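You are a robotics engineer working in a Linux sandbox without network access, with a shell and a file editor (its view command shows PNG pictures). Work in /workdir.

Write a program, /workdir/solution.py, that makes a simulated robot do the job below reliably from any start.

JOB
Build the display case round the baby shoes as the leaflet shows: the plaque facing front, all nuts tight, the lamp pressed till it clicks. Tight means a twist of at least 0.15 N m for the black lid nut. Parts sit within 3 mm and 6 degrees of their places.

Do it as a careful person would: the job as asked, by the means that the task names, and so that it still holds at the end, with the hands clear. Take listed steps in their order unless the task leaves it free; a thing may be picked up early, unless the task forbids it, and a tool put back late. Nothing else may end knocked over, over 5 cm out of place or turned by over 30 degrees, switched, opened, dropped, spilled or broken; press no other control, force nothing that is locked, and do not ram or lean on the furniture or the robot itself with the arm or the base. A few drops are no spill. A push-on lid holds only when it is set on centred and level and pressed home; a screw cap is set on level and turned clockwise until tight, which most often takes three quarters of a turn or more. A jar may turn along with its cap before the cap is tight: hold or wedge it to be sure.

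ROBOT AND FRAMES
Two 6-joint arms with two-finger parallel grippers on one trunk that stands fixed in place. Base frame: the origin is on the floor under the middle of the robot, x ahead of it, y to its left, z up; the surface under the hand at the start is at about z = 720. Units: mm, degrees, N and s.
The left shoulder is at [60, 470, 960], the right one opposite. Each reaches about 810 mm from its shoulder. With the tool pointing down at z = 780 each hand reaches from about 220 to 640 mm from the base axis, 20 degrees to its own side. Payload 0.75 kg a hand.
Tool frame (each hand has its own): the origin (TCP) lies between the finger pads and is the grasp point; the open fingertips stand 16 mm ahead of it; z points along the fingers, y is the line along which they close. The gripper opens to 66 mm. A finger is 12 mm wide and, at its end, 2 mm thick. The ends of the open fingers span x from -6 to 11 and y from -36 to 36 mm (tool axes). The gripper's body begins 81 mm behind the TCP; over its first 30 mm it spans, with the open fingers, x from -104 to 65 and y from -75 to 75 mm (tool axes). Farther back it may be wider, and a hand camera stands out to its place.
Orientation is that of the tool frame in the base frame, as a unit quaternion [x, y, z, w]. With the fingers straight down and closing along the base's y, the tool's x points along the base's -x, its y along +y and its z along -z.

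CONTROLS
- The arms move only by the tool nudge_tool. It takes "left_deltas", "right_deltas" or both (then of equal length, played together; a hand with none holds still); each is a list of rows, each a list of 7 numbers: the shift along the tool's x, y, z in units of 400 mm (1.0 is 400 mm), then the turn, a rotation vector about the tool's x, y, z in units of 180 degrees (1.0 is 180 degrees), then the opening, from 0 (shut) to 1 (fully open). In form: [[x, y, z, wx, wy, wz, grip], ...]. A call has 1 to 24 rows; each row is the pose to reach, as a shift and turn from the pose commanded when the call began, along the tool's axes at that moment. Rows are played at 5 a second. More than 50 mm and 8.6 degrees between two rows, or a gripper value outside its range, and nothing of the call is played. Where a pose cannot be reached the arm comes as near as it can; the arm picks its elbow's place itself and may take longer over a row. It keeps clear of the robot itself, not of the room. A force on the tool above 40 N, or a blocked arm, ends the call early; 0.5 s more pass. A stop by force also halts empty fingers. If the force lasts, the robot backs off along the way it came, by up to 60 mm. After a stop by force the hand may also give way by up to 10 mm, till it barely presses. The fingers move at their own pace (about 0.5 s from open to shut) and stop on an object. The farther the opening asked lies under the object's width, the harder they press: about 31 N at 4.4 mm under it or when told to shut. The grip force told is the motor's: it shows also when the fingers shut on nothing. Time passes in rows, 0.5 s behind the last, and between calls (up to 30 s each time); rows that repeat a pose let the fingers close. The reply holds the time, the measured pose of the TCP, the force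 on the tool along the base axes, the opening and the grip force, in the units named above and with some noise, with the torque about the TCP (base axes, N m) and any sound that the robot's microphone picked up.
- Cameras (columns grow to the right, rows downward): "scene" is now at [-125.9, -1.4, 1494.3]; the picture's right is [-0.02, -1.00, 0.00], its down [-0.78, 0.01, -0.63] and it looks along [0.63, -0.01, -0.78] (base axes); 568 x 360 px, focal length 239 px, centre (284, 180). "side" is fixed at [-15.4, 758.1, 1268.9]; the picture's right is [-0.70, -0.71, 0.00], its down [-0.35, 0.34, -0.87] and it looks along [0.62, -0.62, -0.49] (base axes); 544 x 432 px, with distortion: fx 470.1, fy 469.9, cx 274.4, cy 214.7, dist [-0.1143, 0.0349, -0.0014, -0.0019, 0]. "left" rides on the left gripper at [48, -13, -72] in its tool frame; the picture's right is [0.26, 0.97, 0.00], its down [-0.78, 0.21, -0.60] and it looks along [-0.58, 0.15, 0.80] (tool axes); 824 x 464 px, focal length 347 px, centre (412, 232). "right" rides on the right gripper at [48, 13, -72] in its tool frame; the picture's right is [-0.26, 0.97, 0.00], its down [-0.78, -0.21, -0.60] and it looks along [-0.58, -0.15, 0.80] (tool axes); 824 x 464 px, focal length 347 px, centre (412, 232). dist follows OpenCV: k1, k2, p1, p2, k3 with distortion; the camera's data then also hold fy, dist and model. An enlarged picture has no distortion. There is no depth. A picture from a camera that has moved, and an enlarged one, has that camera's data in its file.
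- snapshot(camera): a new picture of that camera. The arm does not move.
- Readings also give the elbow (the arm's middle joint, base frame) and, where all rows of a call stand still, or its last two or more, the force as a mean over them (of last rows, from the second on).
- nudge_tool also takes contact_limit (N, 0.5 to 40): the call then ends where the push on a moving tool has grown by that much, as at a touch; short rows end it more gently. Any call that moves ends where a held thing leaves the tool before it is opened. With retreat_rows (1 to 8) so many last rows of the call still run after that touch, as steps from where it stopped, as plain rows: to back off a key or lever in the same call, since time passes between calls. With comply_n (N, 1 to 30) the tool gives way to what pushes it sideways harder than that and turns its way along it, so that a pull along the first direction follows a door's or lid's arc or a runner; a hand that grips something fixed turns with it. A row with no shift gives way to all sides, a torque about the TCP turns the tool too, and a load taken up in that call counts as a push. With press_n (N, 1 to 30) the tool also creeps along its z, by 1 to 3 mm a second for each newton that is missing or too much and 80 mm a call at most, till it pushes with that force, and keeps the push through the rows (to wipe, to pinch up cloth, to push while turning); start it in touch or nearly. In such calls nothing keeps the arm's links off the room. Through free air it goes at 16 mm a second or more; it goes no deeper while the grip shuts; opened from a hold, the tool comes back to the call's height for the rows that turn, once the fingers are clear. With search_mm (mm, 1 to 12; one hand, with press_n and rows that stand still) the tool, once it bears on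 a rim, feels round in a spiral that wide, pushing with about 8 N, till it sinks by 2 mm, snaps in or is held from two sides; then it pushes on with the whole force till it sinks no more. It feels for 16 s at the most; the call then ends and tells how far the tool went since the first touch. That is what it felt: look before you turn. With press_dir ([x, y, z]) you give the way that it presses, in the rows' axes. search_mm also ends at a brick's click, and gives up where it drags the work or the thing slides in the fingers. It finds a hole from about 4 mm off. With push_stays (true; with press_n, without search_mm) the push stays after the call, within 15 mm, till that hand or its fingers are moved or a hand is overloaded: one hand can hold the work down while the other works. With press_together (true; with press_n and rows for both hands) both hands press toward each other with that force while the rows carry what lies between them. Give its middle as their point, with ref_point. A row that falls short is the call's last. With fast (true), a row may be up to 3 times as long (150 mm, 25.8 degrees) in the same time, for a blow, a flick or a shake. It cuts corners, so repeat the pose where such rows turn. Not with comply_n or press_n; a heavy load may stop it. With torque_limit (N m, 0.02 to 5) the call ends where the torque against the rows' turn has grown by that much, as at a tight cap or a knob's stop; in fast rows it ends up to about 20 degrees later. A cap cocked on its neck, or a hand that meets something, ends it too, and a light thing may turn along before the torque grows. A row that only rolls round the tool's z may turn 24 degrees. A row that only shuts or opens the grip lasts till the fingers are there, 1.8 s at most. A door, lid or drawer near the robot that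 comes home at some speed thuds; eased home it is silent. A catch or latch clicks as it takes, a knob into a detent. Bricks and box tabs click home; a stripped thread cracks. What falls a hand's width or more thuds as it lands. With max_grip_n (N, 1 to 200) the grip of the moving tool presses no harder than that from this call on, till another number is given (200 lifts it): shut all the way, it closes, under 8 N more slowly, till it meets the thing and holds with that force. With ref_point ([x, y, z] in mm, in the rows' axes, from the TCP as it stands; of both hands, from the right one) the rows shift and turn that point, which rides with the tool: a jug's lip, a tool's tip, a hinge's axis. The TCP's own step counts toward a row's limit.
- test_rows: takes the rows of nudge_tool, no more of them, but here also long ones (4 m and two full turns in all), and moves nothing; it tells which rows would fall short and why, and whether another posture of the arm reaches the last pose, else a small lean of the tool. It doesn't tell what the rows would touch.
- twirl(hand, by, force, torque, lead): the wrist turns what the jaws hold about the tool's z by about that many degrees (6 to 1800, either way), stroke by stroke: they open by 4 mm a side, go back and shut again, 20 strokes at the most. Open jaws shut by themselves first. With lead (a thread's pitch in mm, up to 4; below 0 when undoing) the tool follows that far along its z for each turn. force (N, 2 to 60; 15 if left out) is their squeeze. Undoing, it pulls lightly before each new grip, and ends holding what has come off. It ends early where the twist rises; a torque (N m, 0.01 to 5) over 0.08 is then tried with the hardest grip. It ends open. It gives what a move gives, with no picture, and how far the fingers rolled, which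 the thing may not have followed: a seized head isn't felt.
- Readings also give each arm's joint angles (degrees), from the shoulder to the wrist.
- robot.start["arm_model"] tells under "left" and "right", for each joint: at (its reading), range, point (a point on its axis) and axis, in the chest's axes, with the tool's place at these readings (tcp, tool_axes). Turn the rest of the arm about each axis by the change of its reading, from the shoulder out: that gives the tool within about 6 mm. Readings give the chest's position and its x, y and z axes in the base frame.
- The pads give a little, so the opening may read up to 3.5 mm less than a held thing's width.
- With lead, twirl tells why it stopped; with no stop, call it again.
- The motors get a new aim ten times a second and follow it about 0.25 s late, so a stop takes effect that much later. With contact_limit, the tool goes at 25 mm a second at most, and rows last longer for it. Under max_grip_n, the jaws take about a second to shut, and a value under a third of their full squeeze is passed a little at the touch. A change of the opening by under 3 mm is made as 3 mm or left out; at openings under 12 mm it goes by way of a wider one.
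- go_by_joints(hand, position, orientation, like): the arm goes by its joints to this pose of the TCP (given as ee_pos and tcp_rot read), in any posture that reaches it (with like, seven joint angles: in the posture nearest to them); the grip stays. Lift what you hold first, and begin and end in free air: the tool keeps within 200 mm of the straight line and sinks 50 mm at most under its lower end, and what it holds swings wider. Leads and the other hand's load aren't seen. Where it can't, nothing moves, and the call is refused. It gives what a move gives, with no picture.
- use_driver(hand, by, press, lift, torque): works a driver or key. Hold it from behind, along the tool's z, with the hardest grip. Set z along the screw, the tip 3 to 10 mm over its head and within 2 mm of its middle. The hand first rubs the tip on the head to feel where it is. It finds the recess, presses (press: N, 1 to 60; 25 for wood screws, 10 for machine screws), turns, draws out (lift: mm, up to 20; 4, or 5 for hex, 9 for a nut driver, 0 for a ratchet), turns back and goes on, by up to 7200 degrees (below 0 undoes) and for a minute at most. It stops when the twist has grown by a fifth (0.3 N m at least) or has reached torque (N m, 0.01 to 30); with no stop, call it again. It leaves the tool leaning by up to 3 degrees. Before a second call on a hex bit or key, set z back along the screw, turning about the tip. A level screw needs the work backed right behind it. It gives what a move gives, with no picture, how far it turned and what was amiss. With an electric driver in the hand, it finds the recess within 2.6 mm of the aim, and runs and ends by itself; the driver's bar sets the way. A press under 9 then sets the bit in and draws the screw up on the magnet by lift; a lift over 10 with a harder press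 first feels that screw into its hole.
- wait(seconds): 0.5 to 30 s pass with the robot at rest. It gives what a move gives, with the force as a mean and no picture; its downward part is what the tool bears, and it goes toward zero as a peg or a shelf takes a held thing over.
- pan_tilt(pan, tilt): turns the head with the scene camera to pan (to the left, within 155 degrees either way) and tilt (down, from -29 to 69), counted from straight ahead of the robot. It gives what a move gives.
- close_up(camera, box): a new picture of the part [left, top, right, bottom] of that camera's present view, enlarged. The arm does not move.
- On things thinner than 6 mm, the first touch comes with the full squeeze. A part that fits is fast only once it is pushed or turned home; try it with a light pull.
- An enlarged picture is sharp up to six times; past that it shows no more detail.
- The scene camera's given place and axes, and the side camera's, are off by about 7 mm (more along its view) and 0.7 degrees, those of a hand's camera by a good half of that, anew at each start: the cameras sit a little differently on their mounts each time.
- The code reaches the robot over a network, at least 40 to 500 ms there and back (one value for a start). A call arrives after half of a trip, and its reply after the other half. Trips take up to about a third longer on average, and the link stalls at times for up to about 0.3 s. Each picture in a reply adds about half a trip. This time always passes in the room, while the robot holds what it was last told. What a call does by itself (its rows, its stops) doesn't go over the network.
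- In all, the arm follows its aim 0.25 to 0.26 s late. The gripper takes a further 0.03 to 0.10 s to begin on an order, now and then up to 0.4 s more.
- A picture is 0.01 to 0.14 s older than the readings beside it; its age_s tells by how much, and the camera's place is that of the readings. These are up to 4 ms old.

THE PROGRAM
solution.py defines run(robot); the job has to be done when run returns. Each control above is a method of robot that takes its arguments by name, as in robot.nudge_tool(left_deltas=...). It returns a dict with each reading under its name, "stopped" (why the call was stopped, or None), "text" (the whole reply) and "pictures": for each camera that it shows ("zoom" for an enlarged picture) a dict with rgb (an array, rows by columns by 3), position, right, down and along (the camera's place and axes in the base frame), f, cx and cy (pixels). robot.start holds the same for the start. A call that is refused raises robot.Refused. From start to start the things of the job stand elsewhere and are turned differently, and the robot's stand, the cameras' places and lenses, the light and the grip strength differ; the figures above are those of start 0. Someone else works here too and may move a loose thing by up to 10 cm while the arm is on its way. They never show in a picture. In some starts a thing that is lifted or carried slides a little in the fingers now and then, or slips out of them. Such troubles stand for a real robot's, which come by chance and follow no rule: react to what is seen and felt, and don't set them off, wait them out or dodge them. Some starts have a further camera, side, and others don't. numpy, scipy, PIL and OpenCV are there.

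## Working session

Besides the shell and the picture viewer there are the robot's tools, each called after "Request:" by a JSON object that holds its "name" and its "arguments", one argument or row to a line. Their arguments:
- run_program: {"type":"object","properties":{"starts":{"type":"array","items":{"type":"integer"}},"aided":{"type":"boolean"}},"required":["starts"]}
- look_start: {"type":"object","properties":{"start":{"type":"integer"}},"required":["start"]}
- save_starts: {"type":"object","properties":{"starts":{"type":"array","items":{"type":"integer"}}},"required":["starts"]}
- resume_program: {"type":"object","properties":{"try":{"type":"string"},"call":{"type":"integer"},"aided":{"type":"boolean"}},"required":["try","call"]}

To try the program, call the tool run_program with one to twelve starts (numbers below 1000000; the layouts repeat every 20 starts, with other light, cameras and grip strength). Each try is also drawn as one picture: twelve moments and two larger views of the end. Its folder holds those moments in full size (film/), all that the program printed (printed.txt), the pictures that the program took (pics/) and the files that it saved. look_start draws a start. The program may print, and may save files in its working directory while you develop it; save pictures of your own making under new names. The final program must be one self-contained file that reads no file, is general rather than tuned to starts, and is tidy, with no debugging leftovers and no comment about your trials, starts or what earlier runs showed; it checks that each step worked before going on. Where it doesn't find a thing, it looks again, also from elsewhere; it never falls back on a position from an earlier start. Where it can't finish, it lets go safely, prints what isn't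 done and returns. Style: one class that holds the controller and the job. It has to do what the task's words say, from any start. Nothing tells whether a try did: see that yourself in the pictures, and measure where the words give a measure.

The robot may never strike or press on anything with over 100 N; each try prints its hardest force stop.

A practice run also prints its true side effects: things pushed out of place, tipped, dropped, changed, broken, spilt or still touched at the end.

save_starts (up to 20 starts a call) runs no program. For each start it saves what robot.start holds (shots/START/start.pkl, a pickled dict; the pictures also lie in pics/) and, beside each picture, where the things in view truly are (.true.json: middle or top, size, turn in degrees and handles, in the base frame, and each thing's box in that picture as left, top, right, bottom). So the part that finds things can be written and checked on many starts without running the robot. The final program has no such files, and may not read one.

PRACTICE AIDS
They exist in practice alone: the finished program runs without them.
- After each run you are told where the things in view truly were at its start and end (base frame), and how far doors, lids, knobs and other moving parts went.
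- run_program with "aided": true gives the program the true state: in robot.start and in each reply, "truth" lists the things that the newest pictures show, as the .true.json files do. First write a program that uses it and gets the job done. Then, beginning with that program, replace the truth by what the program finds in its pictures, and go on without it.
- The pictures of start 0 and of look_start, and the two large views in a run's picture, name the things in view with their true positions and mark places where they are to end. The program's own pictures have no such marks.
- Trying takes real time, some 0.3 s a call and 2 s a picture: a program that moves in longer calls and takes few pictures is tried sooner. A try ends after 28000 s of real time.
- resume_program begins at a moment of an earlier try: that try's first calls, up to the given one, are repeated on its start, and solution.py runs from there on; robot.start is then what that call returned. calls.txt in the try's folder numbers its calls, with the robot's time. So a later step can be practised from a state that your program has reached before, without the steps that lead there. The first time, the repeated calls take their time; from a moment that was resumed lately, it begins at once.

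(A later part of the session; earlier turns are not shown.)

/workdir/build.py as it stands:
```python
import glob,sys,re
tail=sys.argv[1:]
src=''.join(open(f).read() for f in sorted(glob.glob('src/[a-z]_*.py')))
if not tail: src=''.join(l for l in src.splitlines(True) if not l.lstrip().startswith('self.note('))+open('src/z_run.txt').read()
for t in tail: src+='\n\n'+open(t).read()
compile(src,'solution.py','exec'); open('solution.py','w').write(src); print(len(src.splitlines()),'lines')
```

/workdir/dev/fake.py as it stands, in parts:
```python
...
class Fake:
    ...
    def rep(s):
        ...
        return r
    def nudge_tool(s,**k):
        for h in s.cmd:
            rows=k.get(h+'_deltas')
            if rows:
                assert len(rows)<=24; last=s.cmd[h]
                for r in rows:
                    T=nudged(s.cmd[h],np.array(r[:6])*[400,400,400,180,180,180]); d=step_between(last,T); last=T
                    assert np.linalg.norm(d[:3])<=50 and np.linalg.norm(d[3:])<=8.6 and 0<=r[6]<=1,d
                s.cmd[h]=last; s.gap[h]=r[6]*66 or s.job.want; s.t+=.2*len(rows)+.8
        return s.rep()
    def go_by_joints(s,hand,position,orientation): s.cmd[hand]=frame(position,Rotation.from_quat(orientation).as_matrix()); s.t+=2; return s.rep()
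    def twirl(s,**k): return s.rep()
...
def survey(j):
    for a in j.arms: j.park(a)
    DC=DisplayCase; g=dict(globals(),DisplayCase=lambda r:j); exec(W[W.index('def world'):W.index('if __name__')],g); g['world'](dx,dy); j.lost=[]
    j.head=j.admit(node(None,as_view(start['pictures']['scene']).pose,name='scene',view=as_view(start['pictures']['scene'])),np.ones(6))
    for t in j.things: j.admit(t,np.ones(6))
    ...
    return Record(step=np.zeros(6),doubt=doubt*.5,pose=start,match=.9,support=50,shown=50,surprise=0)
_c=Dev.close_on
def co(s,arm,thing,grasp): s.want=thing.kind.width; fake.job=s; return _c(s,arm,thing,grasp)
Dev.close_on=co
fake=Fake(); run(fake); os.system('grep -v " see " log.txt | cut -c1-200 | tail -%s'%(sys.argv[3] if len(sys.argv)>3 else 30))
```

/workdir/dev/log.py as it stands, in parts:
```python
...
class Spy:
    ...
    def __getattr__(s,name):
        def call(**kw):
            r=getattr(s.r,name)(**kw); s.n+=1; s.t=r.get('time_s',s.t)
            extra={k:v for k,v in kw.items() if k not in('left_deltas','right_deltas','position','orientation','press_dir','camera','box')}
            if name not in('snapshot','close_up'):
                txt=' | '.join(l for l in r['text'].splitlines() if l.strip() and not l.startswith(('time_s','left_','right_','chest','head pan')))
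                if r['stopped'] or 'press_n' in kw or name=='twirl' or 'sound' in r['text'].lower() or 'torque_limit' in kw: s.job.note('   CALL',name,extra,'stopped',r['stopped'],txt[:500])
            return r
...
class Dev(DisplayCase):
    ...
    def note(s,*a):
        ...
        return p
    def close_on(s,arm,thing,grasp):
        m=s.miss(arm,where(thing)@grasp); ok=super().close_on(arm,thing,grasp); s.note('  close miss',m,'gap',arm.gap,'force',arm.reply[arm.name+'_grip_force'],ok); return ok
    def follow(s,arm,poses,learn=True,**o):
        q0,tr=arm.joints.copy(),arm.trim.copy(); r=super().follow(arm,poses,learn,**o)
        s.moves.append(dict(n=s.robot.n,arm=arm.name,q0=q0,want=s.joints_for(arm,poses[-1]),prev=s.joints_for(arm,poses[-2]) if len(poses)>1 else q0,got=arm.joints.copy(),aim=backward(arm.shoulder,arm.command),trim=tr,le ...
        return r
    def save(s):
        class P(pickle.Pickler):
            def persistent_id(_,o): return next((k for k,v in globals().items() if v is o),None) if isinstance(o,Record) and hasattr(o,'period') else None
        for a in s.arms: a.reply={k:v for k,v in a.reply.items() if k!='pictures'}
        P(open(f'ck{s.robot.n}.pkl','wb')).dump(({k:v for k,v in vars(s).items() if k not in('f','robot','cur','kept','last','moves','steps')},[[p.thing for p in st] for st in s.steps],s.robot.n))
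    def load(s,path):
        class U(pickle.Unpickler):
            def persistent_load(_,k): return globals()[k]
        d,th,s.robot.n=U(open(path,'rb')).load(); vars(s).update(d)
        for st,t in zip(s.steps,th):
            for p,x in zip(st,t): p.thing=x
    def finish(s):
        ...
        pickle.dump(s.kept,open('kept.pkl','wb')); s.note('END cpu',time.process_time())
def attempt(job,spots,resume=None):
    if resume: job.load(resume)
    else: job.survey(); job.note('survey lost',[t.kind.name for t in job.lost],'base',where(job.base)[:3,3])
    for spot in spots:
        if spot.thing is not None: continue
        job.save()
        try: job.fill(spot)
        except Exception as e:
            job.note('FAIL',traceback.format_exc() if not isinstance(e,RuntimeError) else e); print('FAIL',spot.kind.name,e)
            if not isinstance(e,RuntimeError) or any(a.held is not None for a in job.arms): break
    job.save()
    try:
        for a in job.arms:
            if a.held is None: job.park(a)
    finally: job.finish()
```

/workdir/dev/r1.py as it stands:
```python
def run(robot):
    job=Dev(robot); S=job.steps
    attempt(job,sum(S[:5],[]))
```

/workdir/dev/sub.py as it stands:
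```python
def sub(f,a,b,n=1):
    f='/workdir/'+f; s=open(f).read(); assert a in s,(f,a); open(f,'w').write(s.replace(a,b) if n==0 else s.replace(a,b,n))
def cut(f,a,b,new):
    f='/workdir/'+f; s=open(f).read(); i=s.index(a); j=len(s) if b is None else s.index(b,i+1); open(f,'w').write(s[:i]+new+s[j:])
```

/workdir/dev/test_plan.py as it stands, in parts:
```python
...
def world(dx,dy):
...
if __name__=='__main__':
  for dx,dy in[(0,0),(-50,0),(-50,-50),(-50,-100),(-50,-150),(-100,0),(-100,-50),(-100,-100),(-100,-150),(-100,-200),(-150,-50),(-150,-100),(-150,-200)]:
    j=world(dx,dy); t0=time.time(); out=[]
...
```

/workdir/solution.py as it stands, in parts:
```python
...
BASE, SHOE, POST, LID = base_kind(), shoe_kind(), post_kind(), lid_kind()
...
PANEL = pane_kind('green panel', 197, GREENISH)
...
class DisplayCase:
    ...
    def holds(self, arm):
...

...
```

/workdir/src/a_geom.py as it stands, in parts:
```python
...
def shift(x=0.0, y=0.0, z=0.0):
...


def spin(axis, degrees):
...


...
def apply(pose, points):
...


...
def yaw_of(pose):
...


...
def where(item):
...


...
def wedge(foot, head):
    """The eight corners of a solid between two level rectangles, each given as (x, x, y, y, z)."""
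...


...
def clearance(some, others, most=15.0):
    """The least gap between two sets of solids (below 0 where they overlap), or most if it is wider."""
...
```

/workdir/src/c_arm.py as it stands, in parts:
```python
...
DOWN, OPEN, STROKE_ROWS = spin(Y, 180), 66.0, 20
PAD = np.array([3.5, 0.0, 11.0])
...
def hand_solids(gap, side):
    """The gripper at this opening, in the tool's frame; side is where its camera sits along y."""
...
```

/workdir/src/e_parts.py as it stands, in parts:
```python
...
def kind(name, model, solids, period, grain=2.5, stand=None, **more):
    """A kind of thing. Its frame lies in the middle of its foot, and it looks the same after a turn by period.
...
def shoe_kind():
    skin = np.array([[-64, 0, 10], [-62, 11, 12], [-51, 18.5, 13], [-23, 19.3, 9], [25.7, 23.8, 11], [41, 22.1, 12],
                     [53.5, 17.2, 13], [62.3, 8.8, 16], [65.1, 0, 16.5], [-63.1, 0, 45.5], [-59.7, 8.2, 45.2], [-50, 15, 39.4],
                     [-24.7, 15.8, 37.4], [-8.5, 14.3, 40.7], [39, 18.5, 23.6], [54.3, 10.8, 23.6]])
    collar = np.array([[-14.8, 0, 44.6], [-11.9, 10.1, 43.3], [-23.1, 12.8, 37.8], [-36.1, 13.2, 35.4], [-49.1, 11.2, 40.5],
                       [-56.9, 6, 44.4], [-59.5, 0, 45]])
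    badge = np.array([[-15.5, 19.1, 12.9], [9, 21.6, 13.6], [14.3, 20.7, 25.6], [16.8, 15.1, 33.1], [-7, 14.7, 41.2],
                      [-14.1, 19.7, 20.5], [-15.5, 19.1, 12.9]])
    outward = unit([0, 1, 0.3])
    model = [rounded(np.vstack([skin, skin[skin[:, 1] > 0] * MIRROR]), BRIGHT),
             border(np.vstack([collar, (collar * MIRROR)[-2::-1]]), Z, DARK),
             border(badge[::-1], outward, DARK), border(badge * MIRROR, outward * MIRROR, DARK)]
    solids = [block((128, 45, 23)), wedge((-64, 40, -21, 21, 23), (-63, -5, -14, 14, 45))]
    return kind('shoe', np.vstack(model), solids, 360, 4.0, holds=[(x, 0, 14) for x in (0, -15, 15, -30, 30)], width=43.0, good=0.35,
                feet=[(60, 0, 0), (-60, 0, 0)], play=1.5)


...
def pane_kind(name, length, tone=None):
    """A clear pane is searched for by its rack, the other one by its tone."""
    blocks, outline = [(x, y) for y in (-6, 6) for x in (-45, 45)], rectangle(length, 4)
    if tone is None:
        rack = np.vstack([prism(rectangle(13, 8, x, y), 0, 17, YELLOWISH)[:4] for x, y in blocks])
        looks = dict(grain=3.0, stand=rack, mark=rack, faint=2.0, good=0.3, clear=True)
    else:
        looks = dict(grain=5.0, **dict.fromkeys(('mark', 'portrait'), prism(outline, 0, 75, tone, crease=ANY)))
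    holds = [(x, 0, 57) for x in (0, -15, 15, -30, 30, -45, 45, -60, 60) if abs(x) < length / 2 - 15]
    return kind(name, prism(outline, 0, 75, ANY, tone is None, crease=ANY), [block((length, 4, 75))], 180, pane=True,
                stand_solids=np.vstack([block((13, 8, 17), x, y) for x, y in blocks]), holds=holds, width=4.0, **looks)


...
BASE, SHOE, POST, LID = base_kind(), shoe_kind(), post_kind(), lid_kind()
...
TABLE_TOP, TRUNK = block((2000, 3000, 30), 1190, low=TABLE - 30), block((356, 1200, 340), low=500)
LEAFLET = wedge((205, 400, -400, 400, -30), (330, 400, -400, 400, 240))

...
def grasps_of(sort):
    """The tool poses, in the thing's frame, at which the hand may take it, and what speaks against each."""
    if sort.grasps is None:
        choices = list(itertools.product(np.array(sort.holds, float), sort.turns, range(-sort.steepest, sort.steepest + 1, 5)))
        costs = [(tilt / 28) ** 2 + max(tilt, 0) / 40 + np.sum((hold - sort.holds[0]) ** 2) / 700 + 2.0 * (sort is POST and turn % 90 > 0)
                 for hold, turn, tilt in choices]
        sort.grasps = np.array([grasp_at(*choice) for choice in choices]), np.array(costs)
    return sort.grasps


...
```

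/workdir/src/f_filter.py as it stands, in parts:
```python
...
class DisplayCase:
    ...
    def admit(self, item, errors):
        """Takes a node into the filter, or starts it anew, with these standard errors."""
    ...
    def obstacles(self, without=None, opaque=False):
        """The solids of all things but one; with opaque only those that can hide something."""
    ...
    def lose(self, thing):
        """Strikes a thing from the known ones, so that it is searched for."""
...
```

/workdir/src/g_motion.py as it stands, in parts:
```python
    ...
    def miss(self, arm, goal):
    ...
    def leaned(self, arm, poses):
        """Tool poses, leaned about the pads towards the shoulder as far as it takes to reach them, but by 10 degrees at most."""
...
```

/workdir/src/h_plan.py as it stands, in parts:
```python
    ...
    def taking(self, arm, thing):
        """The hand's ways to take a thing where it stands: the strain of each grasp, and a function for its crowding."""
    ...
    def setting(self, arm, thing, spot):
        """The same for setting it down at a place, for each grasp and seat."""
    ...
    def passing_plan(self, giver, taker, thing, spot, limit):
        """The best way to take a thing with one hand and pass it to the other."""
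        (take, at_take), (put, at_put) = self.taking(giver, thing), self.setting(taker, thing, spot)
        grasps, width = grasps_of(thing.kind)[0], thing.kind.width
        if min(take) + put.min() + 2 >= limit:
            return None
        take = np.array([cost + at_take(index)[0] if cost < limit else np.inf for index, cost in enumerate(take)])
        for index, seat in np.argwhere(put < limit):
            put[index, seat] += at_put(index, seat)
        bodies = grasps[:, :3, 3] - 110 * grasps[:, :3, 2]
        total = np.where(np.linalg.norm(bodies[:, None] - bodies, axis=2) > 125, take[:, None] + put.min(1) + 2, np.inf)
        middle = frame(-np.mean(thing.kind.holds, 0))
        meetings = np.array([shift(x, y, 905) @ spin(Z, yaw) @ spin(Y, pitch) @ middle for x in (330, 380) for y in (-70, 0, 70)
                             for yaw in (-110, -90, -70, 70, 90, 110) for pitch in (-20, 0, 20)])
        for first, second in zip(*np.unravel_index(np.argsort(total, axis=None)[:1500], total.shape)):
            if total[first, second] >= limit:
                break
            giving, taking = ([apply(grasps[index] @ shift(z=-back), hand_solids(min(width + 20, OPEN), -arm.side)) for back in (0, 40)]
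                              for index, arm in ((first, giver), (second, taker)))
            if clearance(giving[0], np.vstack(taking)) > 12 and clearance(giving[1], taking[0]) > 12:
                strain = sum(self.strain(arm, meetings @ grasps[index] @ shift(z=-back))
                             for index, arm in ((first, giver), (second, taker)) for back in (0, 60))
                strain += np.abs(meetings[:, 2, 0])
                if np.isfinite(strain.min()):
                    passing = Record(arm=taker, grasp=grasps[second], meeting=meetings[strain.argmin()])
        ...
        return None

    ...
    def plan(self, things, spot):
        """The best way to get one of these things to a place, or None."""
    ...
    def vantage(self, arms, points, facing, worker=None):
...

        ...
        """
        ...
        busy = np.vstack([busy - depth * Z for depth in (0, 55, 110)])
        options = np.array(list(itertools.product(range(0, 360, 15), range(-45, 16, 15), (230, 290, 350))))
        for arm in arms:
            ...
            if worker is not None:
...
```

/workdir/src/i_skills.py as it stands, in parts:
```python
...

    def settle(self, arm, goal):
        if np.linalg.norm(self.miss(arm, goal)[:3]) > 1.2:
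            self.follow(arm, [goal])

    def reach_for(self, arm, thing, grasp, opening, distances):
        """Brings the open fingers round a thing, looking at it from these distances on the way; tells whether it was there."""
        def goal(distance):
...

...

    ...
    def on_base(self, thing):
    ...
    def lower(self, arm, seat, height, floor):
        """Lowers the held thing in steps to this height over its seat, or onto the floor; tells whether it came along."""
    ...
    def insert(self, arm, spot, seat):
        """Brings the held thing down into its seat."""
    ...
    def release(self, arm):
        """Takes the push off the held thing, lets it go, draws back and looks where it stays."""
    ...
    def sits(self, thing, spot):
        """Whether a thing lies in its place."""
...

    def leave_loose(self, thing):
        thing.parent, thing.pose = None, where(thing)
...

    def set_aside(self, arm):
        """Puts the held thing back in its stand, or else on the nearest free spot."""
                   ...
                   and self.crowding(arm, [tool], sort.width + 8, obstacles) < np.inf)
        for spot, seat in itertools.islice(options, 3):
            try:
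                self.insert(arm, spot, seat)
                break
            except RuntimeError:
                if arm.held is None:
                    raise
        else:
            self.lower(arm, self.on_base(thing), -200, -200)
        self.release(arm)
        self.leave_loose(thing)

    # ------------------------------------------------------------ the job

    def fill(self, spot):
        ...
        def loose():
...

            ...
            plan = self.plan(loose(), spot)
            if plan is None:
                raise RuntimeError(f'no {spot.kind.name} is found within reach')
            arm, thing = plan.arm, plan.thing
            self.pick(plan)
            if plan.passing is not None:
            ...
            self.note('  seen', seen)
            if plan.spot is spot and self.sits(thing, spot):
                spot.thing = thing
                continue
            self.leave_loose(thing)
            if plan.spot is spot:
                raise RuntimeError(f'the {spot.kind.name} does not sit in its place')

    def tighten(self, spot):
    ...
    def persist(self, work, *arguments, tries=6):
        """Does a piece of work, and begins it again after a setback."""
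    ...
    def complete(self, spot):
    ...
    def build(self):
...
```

```bash
cd /workdir && cat > /tmp/dbg.py <<'E'
import sys; sys.argv=['x']; exec(open('/workdir/dev/test_plan.py').read().split("if __name__")[0])
j=world(0,0); L,R=j.arms
def desc(g): return f"turn{yaw_of(g@DOWN):.0f} tilt{-np.degrees(np.arcsin(g[2,0])):+.0f} @{apply(g,PAD)[0]:.0f}"
def show(arm,thing,spot,which):
    G=grasps_of(thing.kind)[0]
    if which=='take':
        c,cr=j.taking(arm,thing); print(' take',arm.name,np.isfinite(c).sum(),[(desc(G[i]),round(c[i],1),round(cr(i)[0],1)) for i in np.argsort(c)[:60] if np.isfinite(c[i]) and np.isfinite(cr(i)[0])][:12])
    else:
        c,cr=j.setting(arm,thing,spot); print(' put',arm.name,np.isfinite(c).sum(),[(desc(G[i]),s,round(c[i,s],1),round(cr(i,s),1)) for i,s in zip(*np.unravel_index(np.argsort(c,axis=None)[:300],c.shape)) if np.isfinite(c[i,s]) and np.isfinite(cr(i,s))][:14])
s0,s1=j.steps[0]; p=j.plan([t for t in j.things if t.kind is SHOE],s0); print(where(p.thing)[:3,3],desc(p.grasp),desc(p.passing.grasp)); p.thing.parent,p.thing.pose=j.base,p.seat; s0.thing=p.thing
t=[t for t in j.things if t.kind is SHOE and t.parent is None][0]
show(R,t,s1,'take'); show(L,t,s1,'put'); show(R,t,s1,'put')
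t=[t for t in j.things if t.kind is PANEL][0]; s=j.steps[3][0]
show(R,t,s,'take'); show(L,t,s,'put')
E
python3 /tmp/dbg.py
```

```text
[ 425. -135.  730.] turn0 tilt-45 @30 turn0 tilt+25 @0
 take right 146 [('turn180 tilt+5 @0', np.float64(0.2), np.float64(1.0)), ('turn180 tilt+0 @0', np.float64(0.2), np.float64(1.0)), ('turn0 tilt-5 @0', np.float64(0.2), np.float64(1.0)), ('turn0 tilt+0 @0', np.float64(0.2), np.float64(1.0)), ('turn180 tilt+0 @15', np.float64(0.3), np.float64(1.0)), ('turn0 tilt-10 @0', np.float64(0.3), np.float64(1.0)), ('turn180 tilt+10 @0', np.float64(0.3), np.float64(1.0)), ('turn0 tilt-15 @0', np.float64(0.3), np.float64(1.0)), ('turn180 tilt+5 @15', np.float64(0.3), np.float64(1.0)), ('turn0 tilt+0 @15', np.float64(0.4), np.float64(1.0)), ('turn0 tilt-5 @15', np.float64(0.4), np.float64(1.0)), ('turn0 tilt-5 @-15', np.float64(0.4), np.float64(1.0))]
 put left 162 [('turn0 tilt+0 @0', np.int64(0), np.float64(0.1), np.float64(0.7)), ('turn0 tilt-5 @0', np.int64(0), np.float64(0.1), np.float64(0.5)), ('turn0 tilt+5 @0', np.int64(0), np.float64(0.2), np.float64(0.8)), ('turn0 tilt-10 @0', np.int64(0), np.float64(0.2), np.float64(0.8)), ('turn180 tilt+0 @0', np.int64(0), np.float64(0.2), np.float64(0.5)), ('turn180 tilt-5 @0', np.int64(0), np.float64(0.2), np.float64(0.5)), ('turn0 tilt+0 @15', np.int64(0), np.float64(0.2), np.float64(0.5)), ('turn0 tilt+0 @-15', np.int64(0), np.float64(0.2), np.float64(0.8)), ('turn0 tilt-5 @15', np.int64(0), np.float64(0.3), np.float64(0.5)), ('turn0 tilt-5 @-15', np.int64(0), np.float64(0.3), np.float64(0.8)), ('turn180 tilt-10 @0', np.int64(0), np.float64(0.3), np.float64(0.5)), ('turn0 tilt+10 @0', np.int64(0), np.float64(0.3), np.float64(0.8)), ('turn180 tilt+5 @0', np.int64(0), np.float64(0.3), np.float64(0.5)),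 ('turn0 tilt-10 @-15', np.int64(0), np.float64(0.3), np.float64(0.9))]
 put right 0 []
 take right 19 []
 put left 224 [('turn180 tilt-30 @-15', np.int64(1), np.float64(1.1), 0.0), ('turn0 tilt-30 @15', np.int64(0), np.float64(1.1), 0.0), ('turn180 tilt-30 @0', np.int64(1), np.float64(1.1), 0.0), ('turn0 tilt-30 @0', np.int64(0), np.float64(1.1), 0.0), ('turn0 tilt-35 @0', np.int64(0), np.float64(1.1), 0.0), ('turn180 tilt-35 @0', np.int64(1), np.float64(1.1), 0.0), ('turn0 tilt-25 @15', np.int64(0), np.float64(1.1), 0.0), ('turn180 tilt-25 @-15', np.int64(1), np.float64(1.1), 0.0), ('turn180 tilt-35 @-15', np.int64(1), np.float64(1.1), 0.0), ('turn0 tilt-35 @15', np.int64(0), np.float64(1.1), 0.0), ('turn180 tilt-40 @0', np.int64(1), np.float64(1.2), 0.0), ('turn0 tilt-40 @0', np.int64(0), np.float64(1.2), 0.0), ('turn0 tilt-40 @15', np.int64(0), np.float64(1.3), np.float64(0.1)), ('turn180 tilt-40 @-15', np.int64(1), np.float64(1.3), np.float64(0.1))]
```

```bash
cd /workdir && python3 - <<'E'
import cv2,glob,numpy as np
ims=[]
for s in (0,1,2,3,6,7,12,14,18):
    f=glob.glob(f'shots/{s}/pics/*scene.png')[0]; im=cv2.imread(f)[40:230,110:460]; im=cv2.resize(im,None,fx=1.4,fy=1.4); cv2.putText(im,str(s),(5,20),0,.7,(0,0,255),2); ims.append(im)
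cv2.imwrite('/tmp/a.png',np.vstack([np.hstack(ims[i:i+3]) for i in (0,3,6)]))
E
```

```text
(no output)
```

View /tmp/a.png

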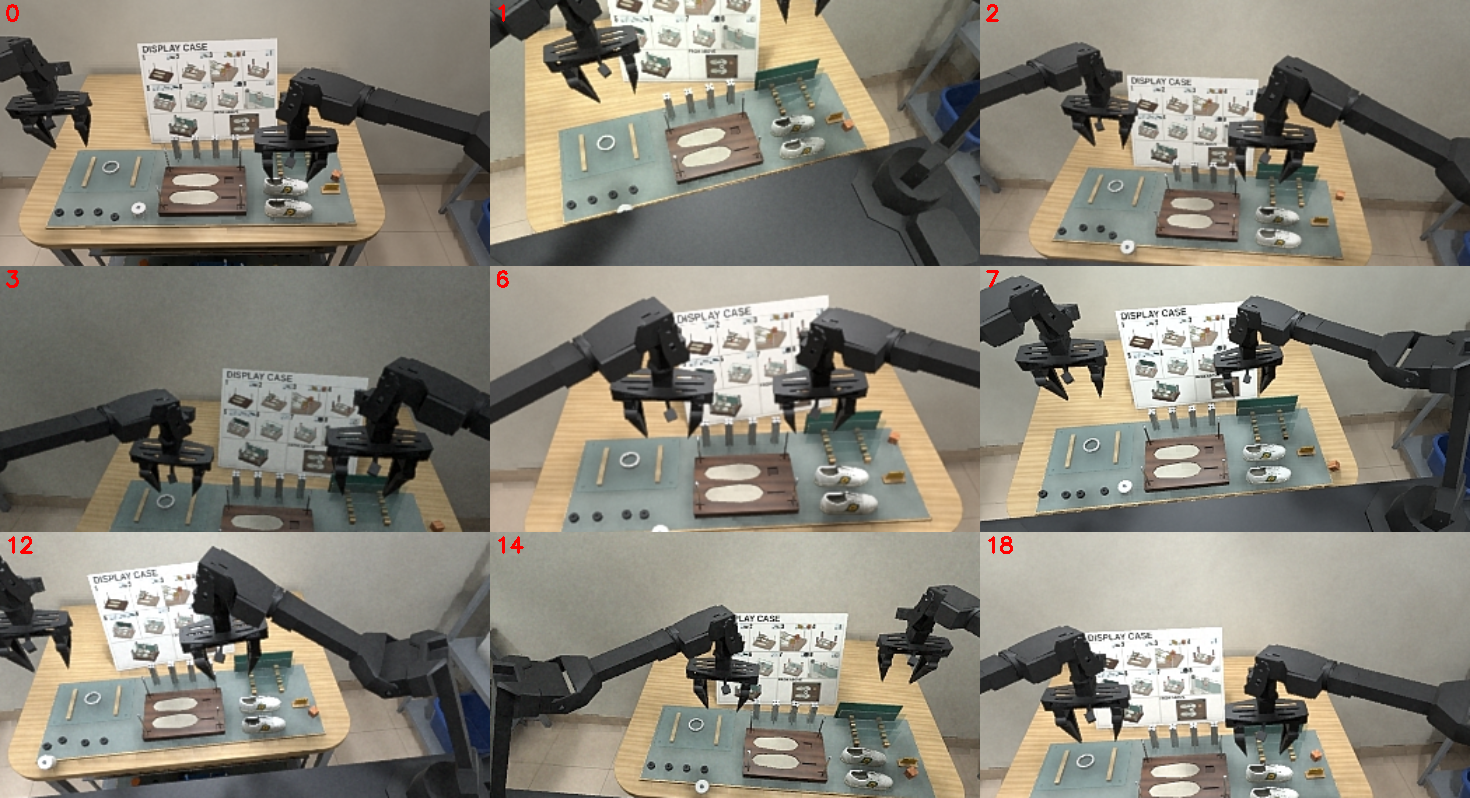

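```bash
cd /workdir && python3 - <<'E'
import sys; sys.path.insert(0,'/workdir/dev')
from sub import *
sub('src/e_parts.py',"LEAFLET = wedge((205, 400, -400, 400, -30), (330, 400, -400, 400, 240))","LEAFLET = wedge((205, 400, -240, 400, -30), (330, 400, -240, 400, 240))")
sub('src/h_plan.py',"np.argsort(total, axis=None)[:1500]","np.argsort(total, axis=None)[:6000]")
E
python3 /tmp/dbg.py | sed 's/np.float64//g; s/np.int64//g' | sed -n 5p; sed -i 's/for dx,dy in\[/for dx,dy in eval(sys.argv[1]) if sys.argv[1:] else [/' dev/test_plan.py; python3 dev/test_plan.py "[(0,0),(12,0),(8,10),(-50,0)]"
```

```text
 take right 19 []
(0, 0) 10.1 shoe:r-45@30>l+25/6 shoe:XXXX plaq:r-25@10/3 cube:r+0/7 RELAY cube:l-30/4 post:l+40d/7 post:l-25/2 post:l-35/3 post:l+50d/9 green panel:XXXX shor:r-30@45>l-25@-15/5 shor:r-25@15/4 long:r-35@30/5 lid:l+5/0 nut:l-35/4 Tr45x11 nut:l+5/2 Tl0x20 nut:l-10/3 Tr15x20 nut:l+0/2 Tl0x20 lamp:l+5/1
(12, 0) 9.7 shoe:r-45@30>l+25/6 shoe:XXXX plaq:r-30@10/3 cube:r+0/8 RELAY cube:l-30/5 post:l+40d/8 post:l-30/2 post:l-35/3 post:XXXX green panel:XXXX shor:r-30@45>l-25@-15/5 shor:r-25@15/5 long:r-35@30/8 lid:l+5/0 nut:l-40/4 Tr45x9 nut:l-10/2 Tl5x20 nut:l-15/3 Tr20x18 nut:l+0/2 Tl0x20 lamp:l+10/2
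(8, 10) 10.1 shoe:r-45@30>l+25/6 shoe:XXXX plaq:r-30@10/3 cube:r+0/7 RELAY cube:l-30/4 post:l+40d/7 post:l-25/2 post:l-35/3 post:l+50d/9 green panel:XXXX shor:r-30@45>l-25@-15/5 shor:r-25@30/6 long:r-35@30/8 lid:l+5/0 nut:l-35/4 Tl40x8 nut:l+5/2 Tl0x20 nut:l-10/2 Tl20x19 nut:l+0/2 Tl0x20 lamp:l+5/1
(-50, 0) 10.6 shoe:r-45@30>l+25/6 shoe:r-30@30/7 plaq:r-15@10/2 cube:r-30/4 post:l-35/3 post:l-20/1 post:l-35/3 post:l+35d/6 gree:r-25@45>l-30@-15/7 shor:r-35@45>l-20@-15/5 shor:r-10@15/2 long:r-30/2 lid:l+0/0 nut:l-30/3 Tr40x14 nut:l+0/2 Tl0x20 nut:l+5/2 Tr0x20 nut:l+0/2 Tl0x20 lamp:l+0/1
```

```bash
cd /workdir && cat >> /tmp/dbg.py <<'E'
print('-----')
G=grasps_of(PANEL)[0]; c,cr=j.taking(R,t); ob=j.obstacles(t); P=j.leaned(R,where(t)@G)
for i in np.argsort(c)[:19]:
    s=apply(P[i],hand_solids(15,1)); 
    print(desc(G[i]),round(c[i],1),[round(clearance(s[k:k+1],ob),1) for k in range(8)],round(clearance(s[4:],apply(where(t),PANEL.solids)),1))
t=[t for t in j.things if t.kind is SHOE and t.parent is None][0]; G=grasps_of(SHOE)[0]
c,cr=j.setting(L,t,s1); print(sorted(set((round(-np.degrees(np.arcsin(G[i][2,0]))*(1 if abs(yaw_of(G[i]@DOWN))<90 else -1)),round(apply(G[i],PAD)[0]),round(abs(yaw_of(G[i]@DOWN)))) for i in range(len(G)) if np.isfinite(c[i,0]) and np.isfinite(cr(i,0)))))
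E
python3 /tmp/dbg.py | sed 's/np.float64//g; s/np.int64//g' | sed -n '/-----/,$p'
```

```text
-----
turn0 tilt-40 @45 12.6 [15.0, 15.0, (-6.1), (-0.5), 15.0, 15.0, 15.0, 15.0] 15.0
turn0 tilt-40 @30 12.8 [15.0, 15.0, (-6.9), (-2.5), 15.0, 15.0, 15.0, 15.0] 15.0
turn0 tilt-40 @60 12.9 [15.0, 15.0, (-0.5), (9.7), 15.0, 15.0, 15.0, 15.0] 15.0
turn0 tilt-30 @30 12.9 [15.0, 15.0, (-5.7), (5.4), 15.0, 15.0, 15.0, 15.0] 15.0
turn0 tilt-35 @30 12.9 [15.0, 15.0, (-6.4), (1.5), 15.0, 15.0, 15.0, 15.0] 15.0
turn0 tilt-35 @45 13.2 [15.0, 15.0, (-5.9), (1.9), 15.0, 15.0, 15.0, 15.0] 15.0
turn0 tilt-35 @60 13.3 [15.0, 15.0, (-0.4), (10.8), 15.0, 15.0, 15.0, 15.0] 15.0
turn180 tilt+40 @45 13.4 [(-5.3), (2.4), 15.0, 15.0, 15.0, 15.0, 15.0, 15.0] 15.0
turn180 tilt+35 @30 13.4 [(-5.4), (5.4), 15.0, 15.0, 15.0, 15.0, 15.0, 15.0] 15.0
turn0 tilt-30 @45 13.4 [15.0, 15.0, (-4.8), (5.6), 15.0, 15.0, 15.0, 15.0] 15.0
turn180 tilt+40 @30 13.6 [(-6.0), (1.7), 15.0, 15.0, 15.0, 15.0, 15.0, 15.0] 15.0
turn180 tilt+40 @60 13.6 [(-0.7), (9.5), 15.0, 15.0, 15.0, 15.0, 15.0, 15.0] 15.0
turn180 tilt+30 @45 13.9 [(-4.6), (9.1), 15.0, 15.0, 15.0, 15.0, 15.0, 15.0] 15.0
turn180 tilt+35 @45 13.9 [(-5.4), (5.6), 15.0, 15.0, 15.0, 15.0, 15.0, 15.0] 15.0
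turn0 tilt-30 @60 14.0 [15.0, 15.0, (-0.3), (11.9), 15.0, 15.0, 15.0, 15.0] 15.0
turn180 tilt+35 @60 14.1 [(-0.6), (10.6), 15.0, 15.0, 15.0, 15.0, 15.0, 15.0] 15.0
turn0 tilt-25 @60 14.3 [15.0, 15.0, (0.5), (13.6), 15.0, 15.0, 15.0, 15.0] 15.0
turn180 tilt+25 @60 14.7 [(0.6), (13.5), 15.0, 15.0, 15.0, 15.0, 15.0, 15.0] 15.0
turn180 tilt+30 @60 14.8 [(-0.5), (11.7), 15.0, 15.0, 15.0, 15.0, 15.0, 15.0] 15.0
[(-20, 0, 0), (-20, 0, 180), (-20, 15, 180), (-15, -15, 0), (-15, -15, 180), (-15, 0, 0), (-15, 0, 180), (-15, 15, 0), (-15, 15, 180), (-15, 30, 180), (-10, -30, 0), (-10, -30, 180), (-10, -15, 0), (-10, -15, 180), (-10, 0, 0), (-10, 0, 180), (-10, 15, 0), (-10, 15, 180), (-10, 30, 0), (-10, 30, 180), (-5, -30, 0), (-5, -30, 180), (-5, -15, 0), (-5, -15, 180), (-5, 0, 0), (-5, 0, 180), (-5, 15, 0), (-5, 15, 180), (-5, 30, 0), (-5, 30, 180), (0, -30, 0), (0, -30, 180), (0, -15, 0), (0, -15, 180), (0, 0, 0), (0, 0, 180), (0, 15, 0), (0, 15, 180), (0, 30, 0), (0, 30, 180), (5, -30, 0), (5, -30, 180), (5, -15, 0), (5, -15, 180), (5, 0, 0), (5, 0, 180), (5, 15, 0), (5, 15, 180), (5, 30, 0), (5, 30, 180), (10, -15, 0), (10, -15, 180), (10, 0, 0), (10, 0, 180), (10, 15, 0), (10, 15, 180), (10, 30, 0), (10, 30, 180), (15, -15, 0), (15, 0, 0), (15, 0, 180), (15, 15, 0), (15, 15, 180), (20, 0, 0), (20, 0, 180)]
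```

```bash
cd /workdir && python3 - <<'E'
import sys; sys.path.insert(0,'/workdir/dev')
from sub import *
sub('src/e_parts.py',"holds = [(x, 0, 57) for x in (0, -15, 15, -30, 30, -45, 45, -60, 60) if abs(x) < length / 2 - 15]","holds = [(x, 0, z) for z in (57, 66) for x in (0, -15, 15, -30, 30, -45, 45, -60, 60) if abs(x) < length / 2 - 15]")
sub('src/e_parts.py',"for x in (0, -15, 15, -30, 30)], width=43.0","for x in (0, -15, 15, -30, 30, -42, 42)], width=43.0")
cut('src/e_parts.py',"        costs = [(tilt / 28)","        sort.grasps = ",
"""        costs = [(tilt / 28) ** 2 + max(tilt, 0) / 40 + np.sum((hold - sort.holds[0]) ** 2) / 700
                 + 2.0 * (sort is POST and turn % 90 > 0 or sort.pane and hold[2] > 60) for hold, turn, tilt in choices]
""")
E
python3 dev/test_plan.py "[(0,0),(12,0),(8,10),(-10,0),(-50,0)]"
```

```text
(0, 0) 11.5 shoe:r-45@42>l+20/6 shoe:r-45@42>l-10@-15/7 plaq:r-25@10/3 cube:r+0/7 RELAY cube:l-30/4 post:l+40d/7 post:l-25/2 post:l-35/3 post:l+50d/9 gree:r-45@60>l-30@-15/18 shor:r-30@45>l-25@-15/5 shor:r-25@15/4 long:r-35@30/5 lid:l+5/0 nut:l-35/4 Tr45x11 nut:l+5/2 Tl0x20 nut:l-10/3 Tr15x20 nut:l+0/2 Tl0x20 lamp:l+5/1
(12, 0) 10.9 shoe:r-45@42>l+20/6 shoe:r-45@42>l-10@-15/7 plaq:r-30@10/3 cube:r+0/8 RELAY cube:l-30/5 post:l+40d/8 post:l-30/2 post:l-35/3 post:XXXX green panel:XXXX shor:r-30@45>l-25@-15/5 shor:r-25@15/5 long:r-35@30/8 lid:l+5/0 nut:l-40/4 Tr45x9 nut:l-10/2 Tl5x20 nut:l-15/3 Tr20x18 nut:l+0/2 Tl0x20 lamp:l+10/2
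(8, 10) 11.9 shoe:r-45@42>l+20/6 shoe:r-45@42>l-10@-15/7 plaq:r-30@10/3 cube:r+0/7 RELAY cube:l-30/4 post:l+40d/7 post:l-25/2 post:l-35/3 post:l+50d/9 gree:r-35@60>l-30@-15/21 shor:r-30@45>l-25@-15/5 shor:r-25@30/6 long:r-35@30/8 lid:l+5/0 nut:l-35/4 Tl40x8 nut:l+5/2 Tl0x20 nut:l-10/2 Tl20x19 nut:l+0/2 Tl0x20 lamp:l+5/1
(-10, 0) 12.1 shoe:r-45@42>l+20/6 shoe:r-45@42>l-10@-15/7 plaq:r-25@10/3 cube:r+0/7 RELAY cube:l-30/4 post:l+35d/6 post:l-30/2 post:l-40/4 post:l-45d/7 gree:r-40@60>l-30/14 shor:r-30@45>l-25@-15/5 shor:r-20@15/3 long:r-35@15/3 lid:l+5/0 nut:l-35/4 Tr40x10 nut:l+5/2 Tl0x20 nut:l-10/2 Tr10x20 nut:l+0/2 Tl0x20 lamp:l+5/1
(-50, 0) 13.0 shoe:r-45@42>l+20/6 shoe:r-30@30/7 plaq:r-15@10/2 cube:r-30/4 post:l-35/3 post:l-20/1 post:l-35/3 post:l+35d/6 gree:r-25@45>l-30@-15/7 shor:r-35@45>l-20@-15/5 shor:r-10@15/2 long:r-30/2 lid:l+0/0 nut:l-30/3 Tr40x14 nut:l+0/2 Tl0x20 nut:l+5/2 Tr0x20 nut:l+0/2 Tl0x20 lamp:l+0/1
```

```bash
cd /workdir && python3 - <<'E'
import sys; sys.path.insert(0,'/workdir/dev')
from sub import *
cut('dev/log.py',"    def close_on(s","    def follow(s","")
sub('dev/log.py',"if r['stopped'] or 'press_n' in kw or name=='twirl' or 'sound' in r['text'].lower() or 'torque_limit' in kw:","if r['stopped'] or 'heard' in r['text']:")
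sub('dev/log.py',"[[p.thing for p in st] for st in s.steps],s.robot.n))","[[(p.thing,p.done,p.rest) for p in st] for st in s.steps],s.robot.n))")
sub('dev/log.py',"for p,x in zip(st,t): p.thing=x","for p,x in zip(st,t): p.thing,p.done,p.rest=x")
cut('dev/log.py',"def attempt(",None,
'''    def complete(s,spot):
        if spot.done: return
        s.save()
        try: super().complete(spot)
        except RuntimeError as e:
            s.note('FAIL',e); print('FAIL',spot.kind.name,e); s.fails=getattr(s,'fails',0)+1
            if s.fails>1 or spot.kind in(POST,LID): raise
            s.persist(s.free_hands,tries=2)
def attempt(job,resume=None):
    if resume: job.load(resume); job.survey=lambda:None; job.calibrate=lambda a:None; sv=vars(job).copy()
    try: job.build()
    except Exception: job.note('CRASH',traceback.format_exc()); print(traceback.format_exc())
    finally: job.finish()
''')
sub('dev/log.py',"if s.fails>1 or spot.kind in(POST,LID): raise","if s.fails>1 or spot.kind is POST or spot.kind is LID: raise")
sub('dev/log.py',"('f','robot','cur','kept','last','moves','steps')","('f','robot','cur','kept','last','moves','steps','survey','calibrate')")
open('/workdir/dev/r1.py','w').write("def run(robot):\n    attempt(Dev(robot))\n")
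sub('dev/fake.py',"g['world'](dx,dy); j.lost=[]","g['world'](dx,dy); j.lost=[]; j.area=np.array([[200,-500],[700,600.]])")
sub('dev/fake.py',"name='scene',view=","name='scene',lens=")
cut('dev/fake.py',"_c=Dev.close_on","fake=Fake()",
"""_c=Dev.squeeze
def co(s,arm,sort): s.want=sort.width; fake.job=s; return _c(s,arm,sort)
Dev.squeeze=co
""")
sub('dev/fake.py',"""        return s.rep()
    def go_by""","""        r=s.rep()
        if 'torque_limit' in k:
            s.n=getattr(s,'n',0)+1
            if s.n%4 in(3,0):
                r['stopped']='the torque grew'
                if s.n%4==0: s.cmd=old; r=dict(s.rep(),stopped='the torque grew')
        if min(s.gap.values())==0 or len(k.get('left_deltas',k.get('right_deltas')))==3: r['text']='heard: snap'
        return r
    def go_by""")
sub('dev/fake.py',"    def nudge_tool(s,**k):\n","    def nudge_tool(s,**k):\n        old=dict(s.cmd)\n")
sub('dev/fake.py',"s.gap[h]=r[6]*66 or s.job.want;","s.gap[h]=r[6]*66 or s.job.want;")
E
python3 build.py dev/log.py dev/r1.py && time python3 dev/fake.py -100 -150 400 | grep -vE "lower|hop|closed" | tail -70
```

```text
1797 lines
[626 t662]    CALL nudge_tool {} stopped None heard: snap
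[629 t664]   seen True
[629 t664] released [ 0.3 -0.3  1.9 -0.1 -0.1 -0. ]
[629 t664] TURN left tilt -5.0 rows 20
[632 t668]    CALL nudge_tool {} stopped None heard: snap
[637 t677]   stroke 150.09 0.0 z [0. 0. 4. 0. 0. 0.] gap 21.2 [0, 0, 0] [0, 0, 0] None
[643 t690]   stroke 149.98 150.09 z [0.  0.  3.6 0.  0.  0. ] gap 21.2 [0, 0, 0] [0, 0, 0] None
[649 t703]    CALL nudge_tool {'torque_limit': 0.27} stopped the torque grew 
[649 t703]   stroke 150.0 300.07 z [0.  0.  3.2 0.  0.  0. ] gap 21.2 [0, 0, 0] [0, 0, 0] the torque grew
[656 t715]    CALL nudge_tool {} stopped None heard: snap
[661 t723]    CALL nudge_tool {'torque_limit': 0.27} stopped the torque grew 
[661 t723]   stroke 1 450.06 z [0.  0.  2.7 0.  0.  0. ] gap 21.2 [0, 0, 0] [0, 0, 0] the torque grew
[663 t726] PLAN nut [ -70.  -105.    81.5] left tilt -35.0 hold [ 0.   0.  10.3] cost 4.11  
[684 t753] seated [-0.   0.1  0.9  0.1  0.   0. ]
[687 t757]    CALL nudge_tool {} stopped None heard: snap
[690 t758]   seen True
[690 t758] released [ 0.2 -1.   4.7 -0.3 -0.1 -0.1]
[690 t758] TURN right tilt -0.0 rows 20
[695 t772]    CALL nudge_tool {} stopped None heard: snap
[700 t780]   stroke 150.25 0.0 z [0. 0. 4. 0. 0. 0.] gap 21.2 [0, 0, 0] [0, 0, 0] None
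[706 t793]   stroke 149.72 150.25 z [0.  0.  3.6 0.  0.  0. ] gap 21.2 [0, 0, 0] [0, 0, 0] None
[712 t806]    CALL nudge_tool {'torque_limit': 0.27} stopped the torque grew 
[712 t806]   stroke 149.82 299.97 z [0.  0.  3.2 0.  0.  0. ] gap 21.2 [0, 0, 0] [0, 0, 0] the torque grew
[719 t819]    CALL nudge_tool {} stopped None heard: snap
[724 t827]    CALL nudge_tool {'torque_limit': 0.27} stopped the torque grew 
[724 t827]   stroke 1 449.79 z [0.  0.  2.8 0.  0.  0. ] gap 21.2 [0, 0, 0] [0, 0, 0] the torque grew
[726 t830] PLAN nut [-70.  105.   81.5] left tilt 0.0 hold [0.  0.  7.5] cost 2.17  
[735 t845] SETBACK the fingers do not get round the nut
[736 t846] PLAN nut [-70.  105.   81.5] left tilt 0.0 hold [0.  0.  7.5] cost 2.17  
[743 t853] SETBACK the fingers do not get round the nut
[744 t855] PLAN nut [-70.  105.   81.5] left tilt 0.0 hold [0.  0.  7.5] cost 2.21  
[764 t874] seated [-0.1  0.1  1.2  0.   0.  -0. ]
[767 t878]    CALL nudge_tool {} stopped None heard: snap
[770 t879]   seen True
[770 t879] released [ 0.5 -0.7  3.6 -0.2 -0.1  0. ]
[770 t879] TURN left tilt -0.0 rows 20
[773 t884]    CALL nudge_tool {} stopped None heard: snap
[778 t892]   stroke 150.3 0.0 z [0. 0. 4. 0. 0. 0.] gap 21.2 [0, 0, 0] [0, 0, 0] None
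[784 t905]   stroke 149.55 150.3 z [0.  0.  3.6 0.  0.  0. ] gap 21.2 [0, 0, 0] [0, 0, 0] None
[790 t918]    CALL nudge_tool {'torque_limit': 0.27} stopped the torque grew 
[790 t918]   stroke 149.71 299.85 z [0.  0.  3.2 0.  0.  0. ] gap 21.2 [0, 0, 0] [0, 0, 0] the torque grew
[797 t931]    CALL nudge_tool {} stopped None heard: snap
[802 t939]    CALL nudge_tool {'torque_limit': 0.27} stopped the torque grew 
[802 t939]   stroke 1 449.56 z [0.  0.  2.8 0.  0.  0. ] gap 21.2 [0, 0, 0] [0, 0, 0] the torque grew
[804 t942] PLAN lamp [ 0.   0.  81.5] left tilt -20.0 hold [ 0.   0.  18.9] cost 2.11  
[810 t950]    CALL nudge_tool {} stopped None heard: snap
[824 t964] seated [ 0.7  0.6  1.  -0.   0.   0.1]
[827 t968]    CALL nudge_tool {} stopped None heard: snap
[830 t969]   seen True
[830 t969] released [ 0.7  0.4  2.2 -0.1 -0.1  0.1]
[836 t981]    CALL nudge_tool {} stopped None heard: snap
[836 t981]   press 8 [ 4.1 -0.4 15.7  0.2  1.7 -0. ] [0, 0, 0] clicks 3
[837 t983]    CALL nudge_tool {} stopped None heard: snap
[837 t983]   press 14 [ 7.4 -0.8 25.1  0.3  2.8 -0. ] [0, 0, 0] clicks 4
[838 t984]    CALL nudge_tool {} stopped None heard: snap
[838 t984]   press 20 [10.6 -1.1 34.2  0.4  3.9 -0. ] [0, 0, 0] clicks 5
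[842 t994] END cpu 57.94
Setback: the fingers do not get round the shoe.
Setback: the fingers do not get round the shoe.
Setback: the fingers do not get round the lid.
Setback: no nut is found within reach.
Setback: no nut is found within reach.
Setback: no nut is found within reach.
Setback: no nut is found within reach.
Setback: no nut is found within reach.
Setback: no nut is found within reach.
FAIL nut no nut is found within reach
Setback: the fingers do not get round the nut.
Setback: the fingers do not get round the nut.
Not done: nut.
real	0m58.713s
user	0m57.528s
sys	0m0.507s
```

```bash
cd /workdir && grep -vE " see |lower|hop|closed|CALL|stroke" /tmp/fake/log.txt | grep -B8 -m1 "no nut" | cut -c1-200; python3 - <<'E'
import sys; sys.path.insert(0,'/workdir/dev')
from sub import *
cut('src/i_skills.py',"    def settle(","    def reach_for",
'''    def settle(self, arm, goal):
        for tolerance in (1.2, 2.5, 3.5):
            if np.linalg.norm(self.miss(arm, goal)[:3]) > tolerance:
                self.follow(arm, [goal])

''')
cut('src/i_skills.py',"    def leave_loose(","    def set_aside",
'''    def leave_loose(self, thing, seat=None):
        """Counts a released thing among the loose ones again; it stands level on its seat, if it has one."""
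        pose = self.on_base(thing)
        if seat is not None:
            pose = shift(*pose[:2, 3], seat[2, 3]) @ spin(Z, yaw_of(pose))
        thing.parent, thing.pose = None, where(self.base) @ pose
        self.admit(thing, [2, 2, 0.4, 0.3, 0.3, 2] if seat is not None else [2, 2, 1.5, 2, 2, 2])

''')
sub('src/i_skills.py',"""            if plan.spot is spot and self.sits(thing, spot):
                spot.thing = thing
                continue
            self.leave_loose(thing)
            if plan.spot is spot:
                raise RuntimeError(f'the {spot.kind.name} does not sit in its place')
""","""            if plan.spot is not spot:
                self.leave_loose(thing, plan.seat)
            elif self.sits(thing, spot):
                spot.thing = thing
            else:
                self.leave_loose(thing)
                raise RuntimeError(f'the {spot.kind.name} does not sit in its place')
""")
sub('src/i_skills.py',"""            if plan is None:
                raise RuntimeError(f'no {spot""","""            if plan is None:
                for thing in loose():
                    self.lose(thing)
                raise RuntimeError(f'no {spot""")
cut('src/i_skills.py',"        for spot, seat in itertools.islice(options, 3):","    # ------------------------------------------------------------ the job",
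'''        for spot, seat in itertools.islice(options, 3):
            try:
                self.insert(arm, spot, seat)
                break
            except RuntimeError:
                if arm.held is None:
                    raise
        else:
            seat = None
            self.lower(arm, self.on_base(thing), -200, -200)
        self.release(arm)
        self.leave_loose(thing, seat)

''')
E
python3 build.py dev/log.py dev/r1.py && time python3 dev/fake.py -100 -150 1 | tail; grep -E "watch|PLAN" /tmp/fake/log.txt | cut -c1-200 | sed -n 9,22p
```

```text
[562 t580]   seen True
[562 t580] released [ 0.2 -0.2 -2.4  0.   0.  -0. ]
[562 t580] PLAN lid [ 0.   0.  76.5] left tilt -15.0 hold [ 0.  0. 14.] cost 0.72  
[571 t596] SETBACK the fingers do not get round the lid
[572 t598] PLAN lid [ 0.   0.  76.5] left tilt -20.0 hold [ 0.   0.  14.4] cost 0.84  
[592 t622] seated [-0.6 -0.3 -2.7  0.   0.  -0.1]
[598 t627]   seen True
[598 t627] released [-0.6 -1.8  1.2 -0.3 -0.2 -0.1]
[598 t627] SETBACK no nut is found within reach
1806 lines
[899 t1080] END cpu 31.84
Setback: the fingers do not get round the lid.
The display case is built.
[284 t358] PLAN green panel [70.  0.  0.] right tilt -5.0 hold [-15.    0.   57.5] cost 1.01  
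[301 t382]   watch (array([100.3, 117.7, 291.5]), array([ 361.1,   32.1, 1045. ]))
[351 t411] PLAN short pane [  0. 105.   0.] right tilt -25.0 hold [15.   0.  59.3] cost 2.76  
[369 t440]   watch (array([  31.1, -195.2,  266.3]), array([ 381.9,  185. , 1049.5]))
[418 t466] PLAN short pane [   0. -105.    0.] right tilt 0.0 hold [ 0.  0. 57.] cost 0.19  
[434 t487]   watch (array([ -28.5, -149.6,  292.6]), array([ 416.4,  -21.3, 1045.8]))
[483 t514] PLAN long pane [-70.   0.   0.] right tilt 0.0 hold [ 0.  0. 57.] cost 0.17  
[499 t535]   watch (array([ -67.7, -138.9,  291.5]), array([ 203.8,    1.5, 1047.7]))
[549 t564] PLAN lid [ 0.   0.  76.5] left tilt -15.0 hold [ 0.  0. 14.] cost 0.72  
[561 t583] PLAN lid [ 0.   0.  76.5] left tilt -20.0 hold [ 0.   0.  14.4] cost 0.84  
[587 t613] PLAN nut [  70.  -105.    81.5] left tilt 5.0 hold [0. 0. 8.] cost 8.31  relay
[611 t638] PLAN nut [  70.  -105.    81.5] right tilt -20.0 hold [0.  0.  9.4] cost 3.31  
[672 t733] PLAN nut [ 70.  105.   81.5] left tilt 5.0 hold [0. 0. 8.] cost 2.51  
[735 t828] PLAN nut [ -70.  -105.    81.5] left tilt -35.0 hold [ 0.   0.  10.3] cost 4.02  
real	0m32.885s
user	0m31.474s
sys	0m0.546s
```

```bash
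cd /workdir && sed -i 's/range(-45, 16, 15), (230, 290, 350)/range(-15, 61, 15), (230, 290, 350)/' src/h_plan.py && python3 build.py dev/log.py dev/r1.py && for a in "-100 -150" "0 0" "-150 -200"; do python3 dev/fake.py $a 1 | tail -4; grep -E "watch" /tmp/fake/log.txt | cut -c1-200; done
```

```text
1806 lines
[899 t1077] END cpu 33.61
Setback: the fingers do not get round the lid.
The display case is built.
[301 t382]   watch (array([ 42.1, 258.6, 101.7]), array([296.5, -17.6, 924.8]))
[367 t434]   watch (array([  20.4, -224.9,   21. ]), array([392.4, 192.8, 866.8]))
[434 t486]   watch (array([  30.8, -342.2,   44.1]), array([380.7, 100. , 887.7]))
[501 t538]   watch (array([-107.9, -238.2,  102.8]), array([171.4,  26.1, 927.6]))
[1019 t1240] END cpu 31.95
Setback: the fingers do not get round the shoe.
Setback: the fingers do not get round the shoe.
The display case is built.
[432 t548]   watch (array([  49. , -281.1,   29.4]), array([375.1,  62.3, 875. ]))
[512 t622]   watch (array([ -98.7, -267.2,   31.9]), array([435.2,  19.8, 876.6]))
[581 t685]   watch (array([  98.6, -267. ,   32.9]), array([435.6, 180.7, 875.4]))
[649 t742]   watch (array([ -34. , -204.7,   76.6]), array([310. , 123.7, 900.9]))
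Setback: no nut is found within reach.
Setback: no nut is found within reach.
FAIL nut no nut is found within reach
Not done: nut.
[292 t348]   watch (array([-107.5, -238.7,  102.2]), array([260.5, -24.6, 925.2]))
[357 t395]   watch (array([  20.1, -224.9,   21.2]), array([342.1, 143.1, 866. ]))
[424 t448]   watch (array([  30.6, -342.4,   43.1]), array([331.5,  50.8, 889.9]))
[491 t500]   watch (array([-107.9, -238.2,  102.8]), array([121.4, -23.9, 927.8]))
```

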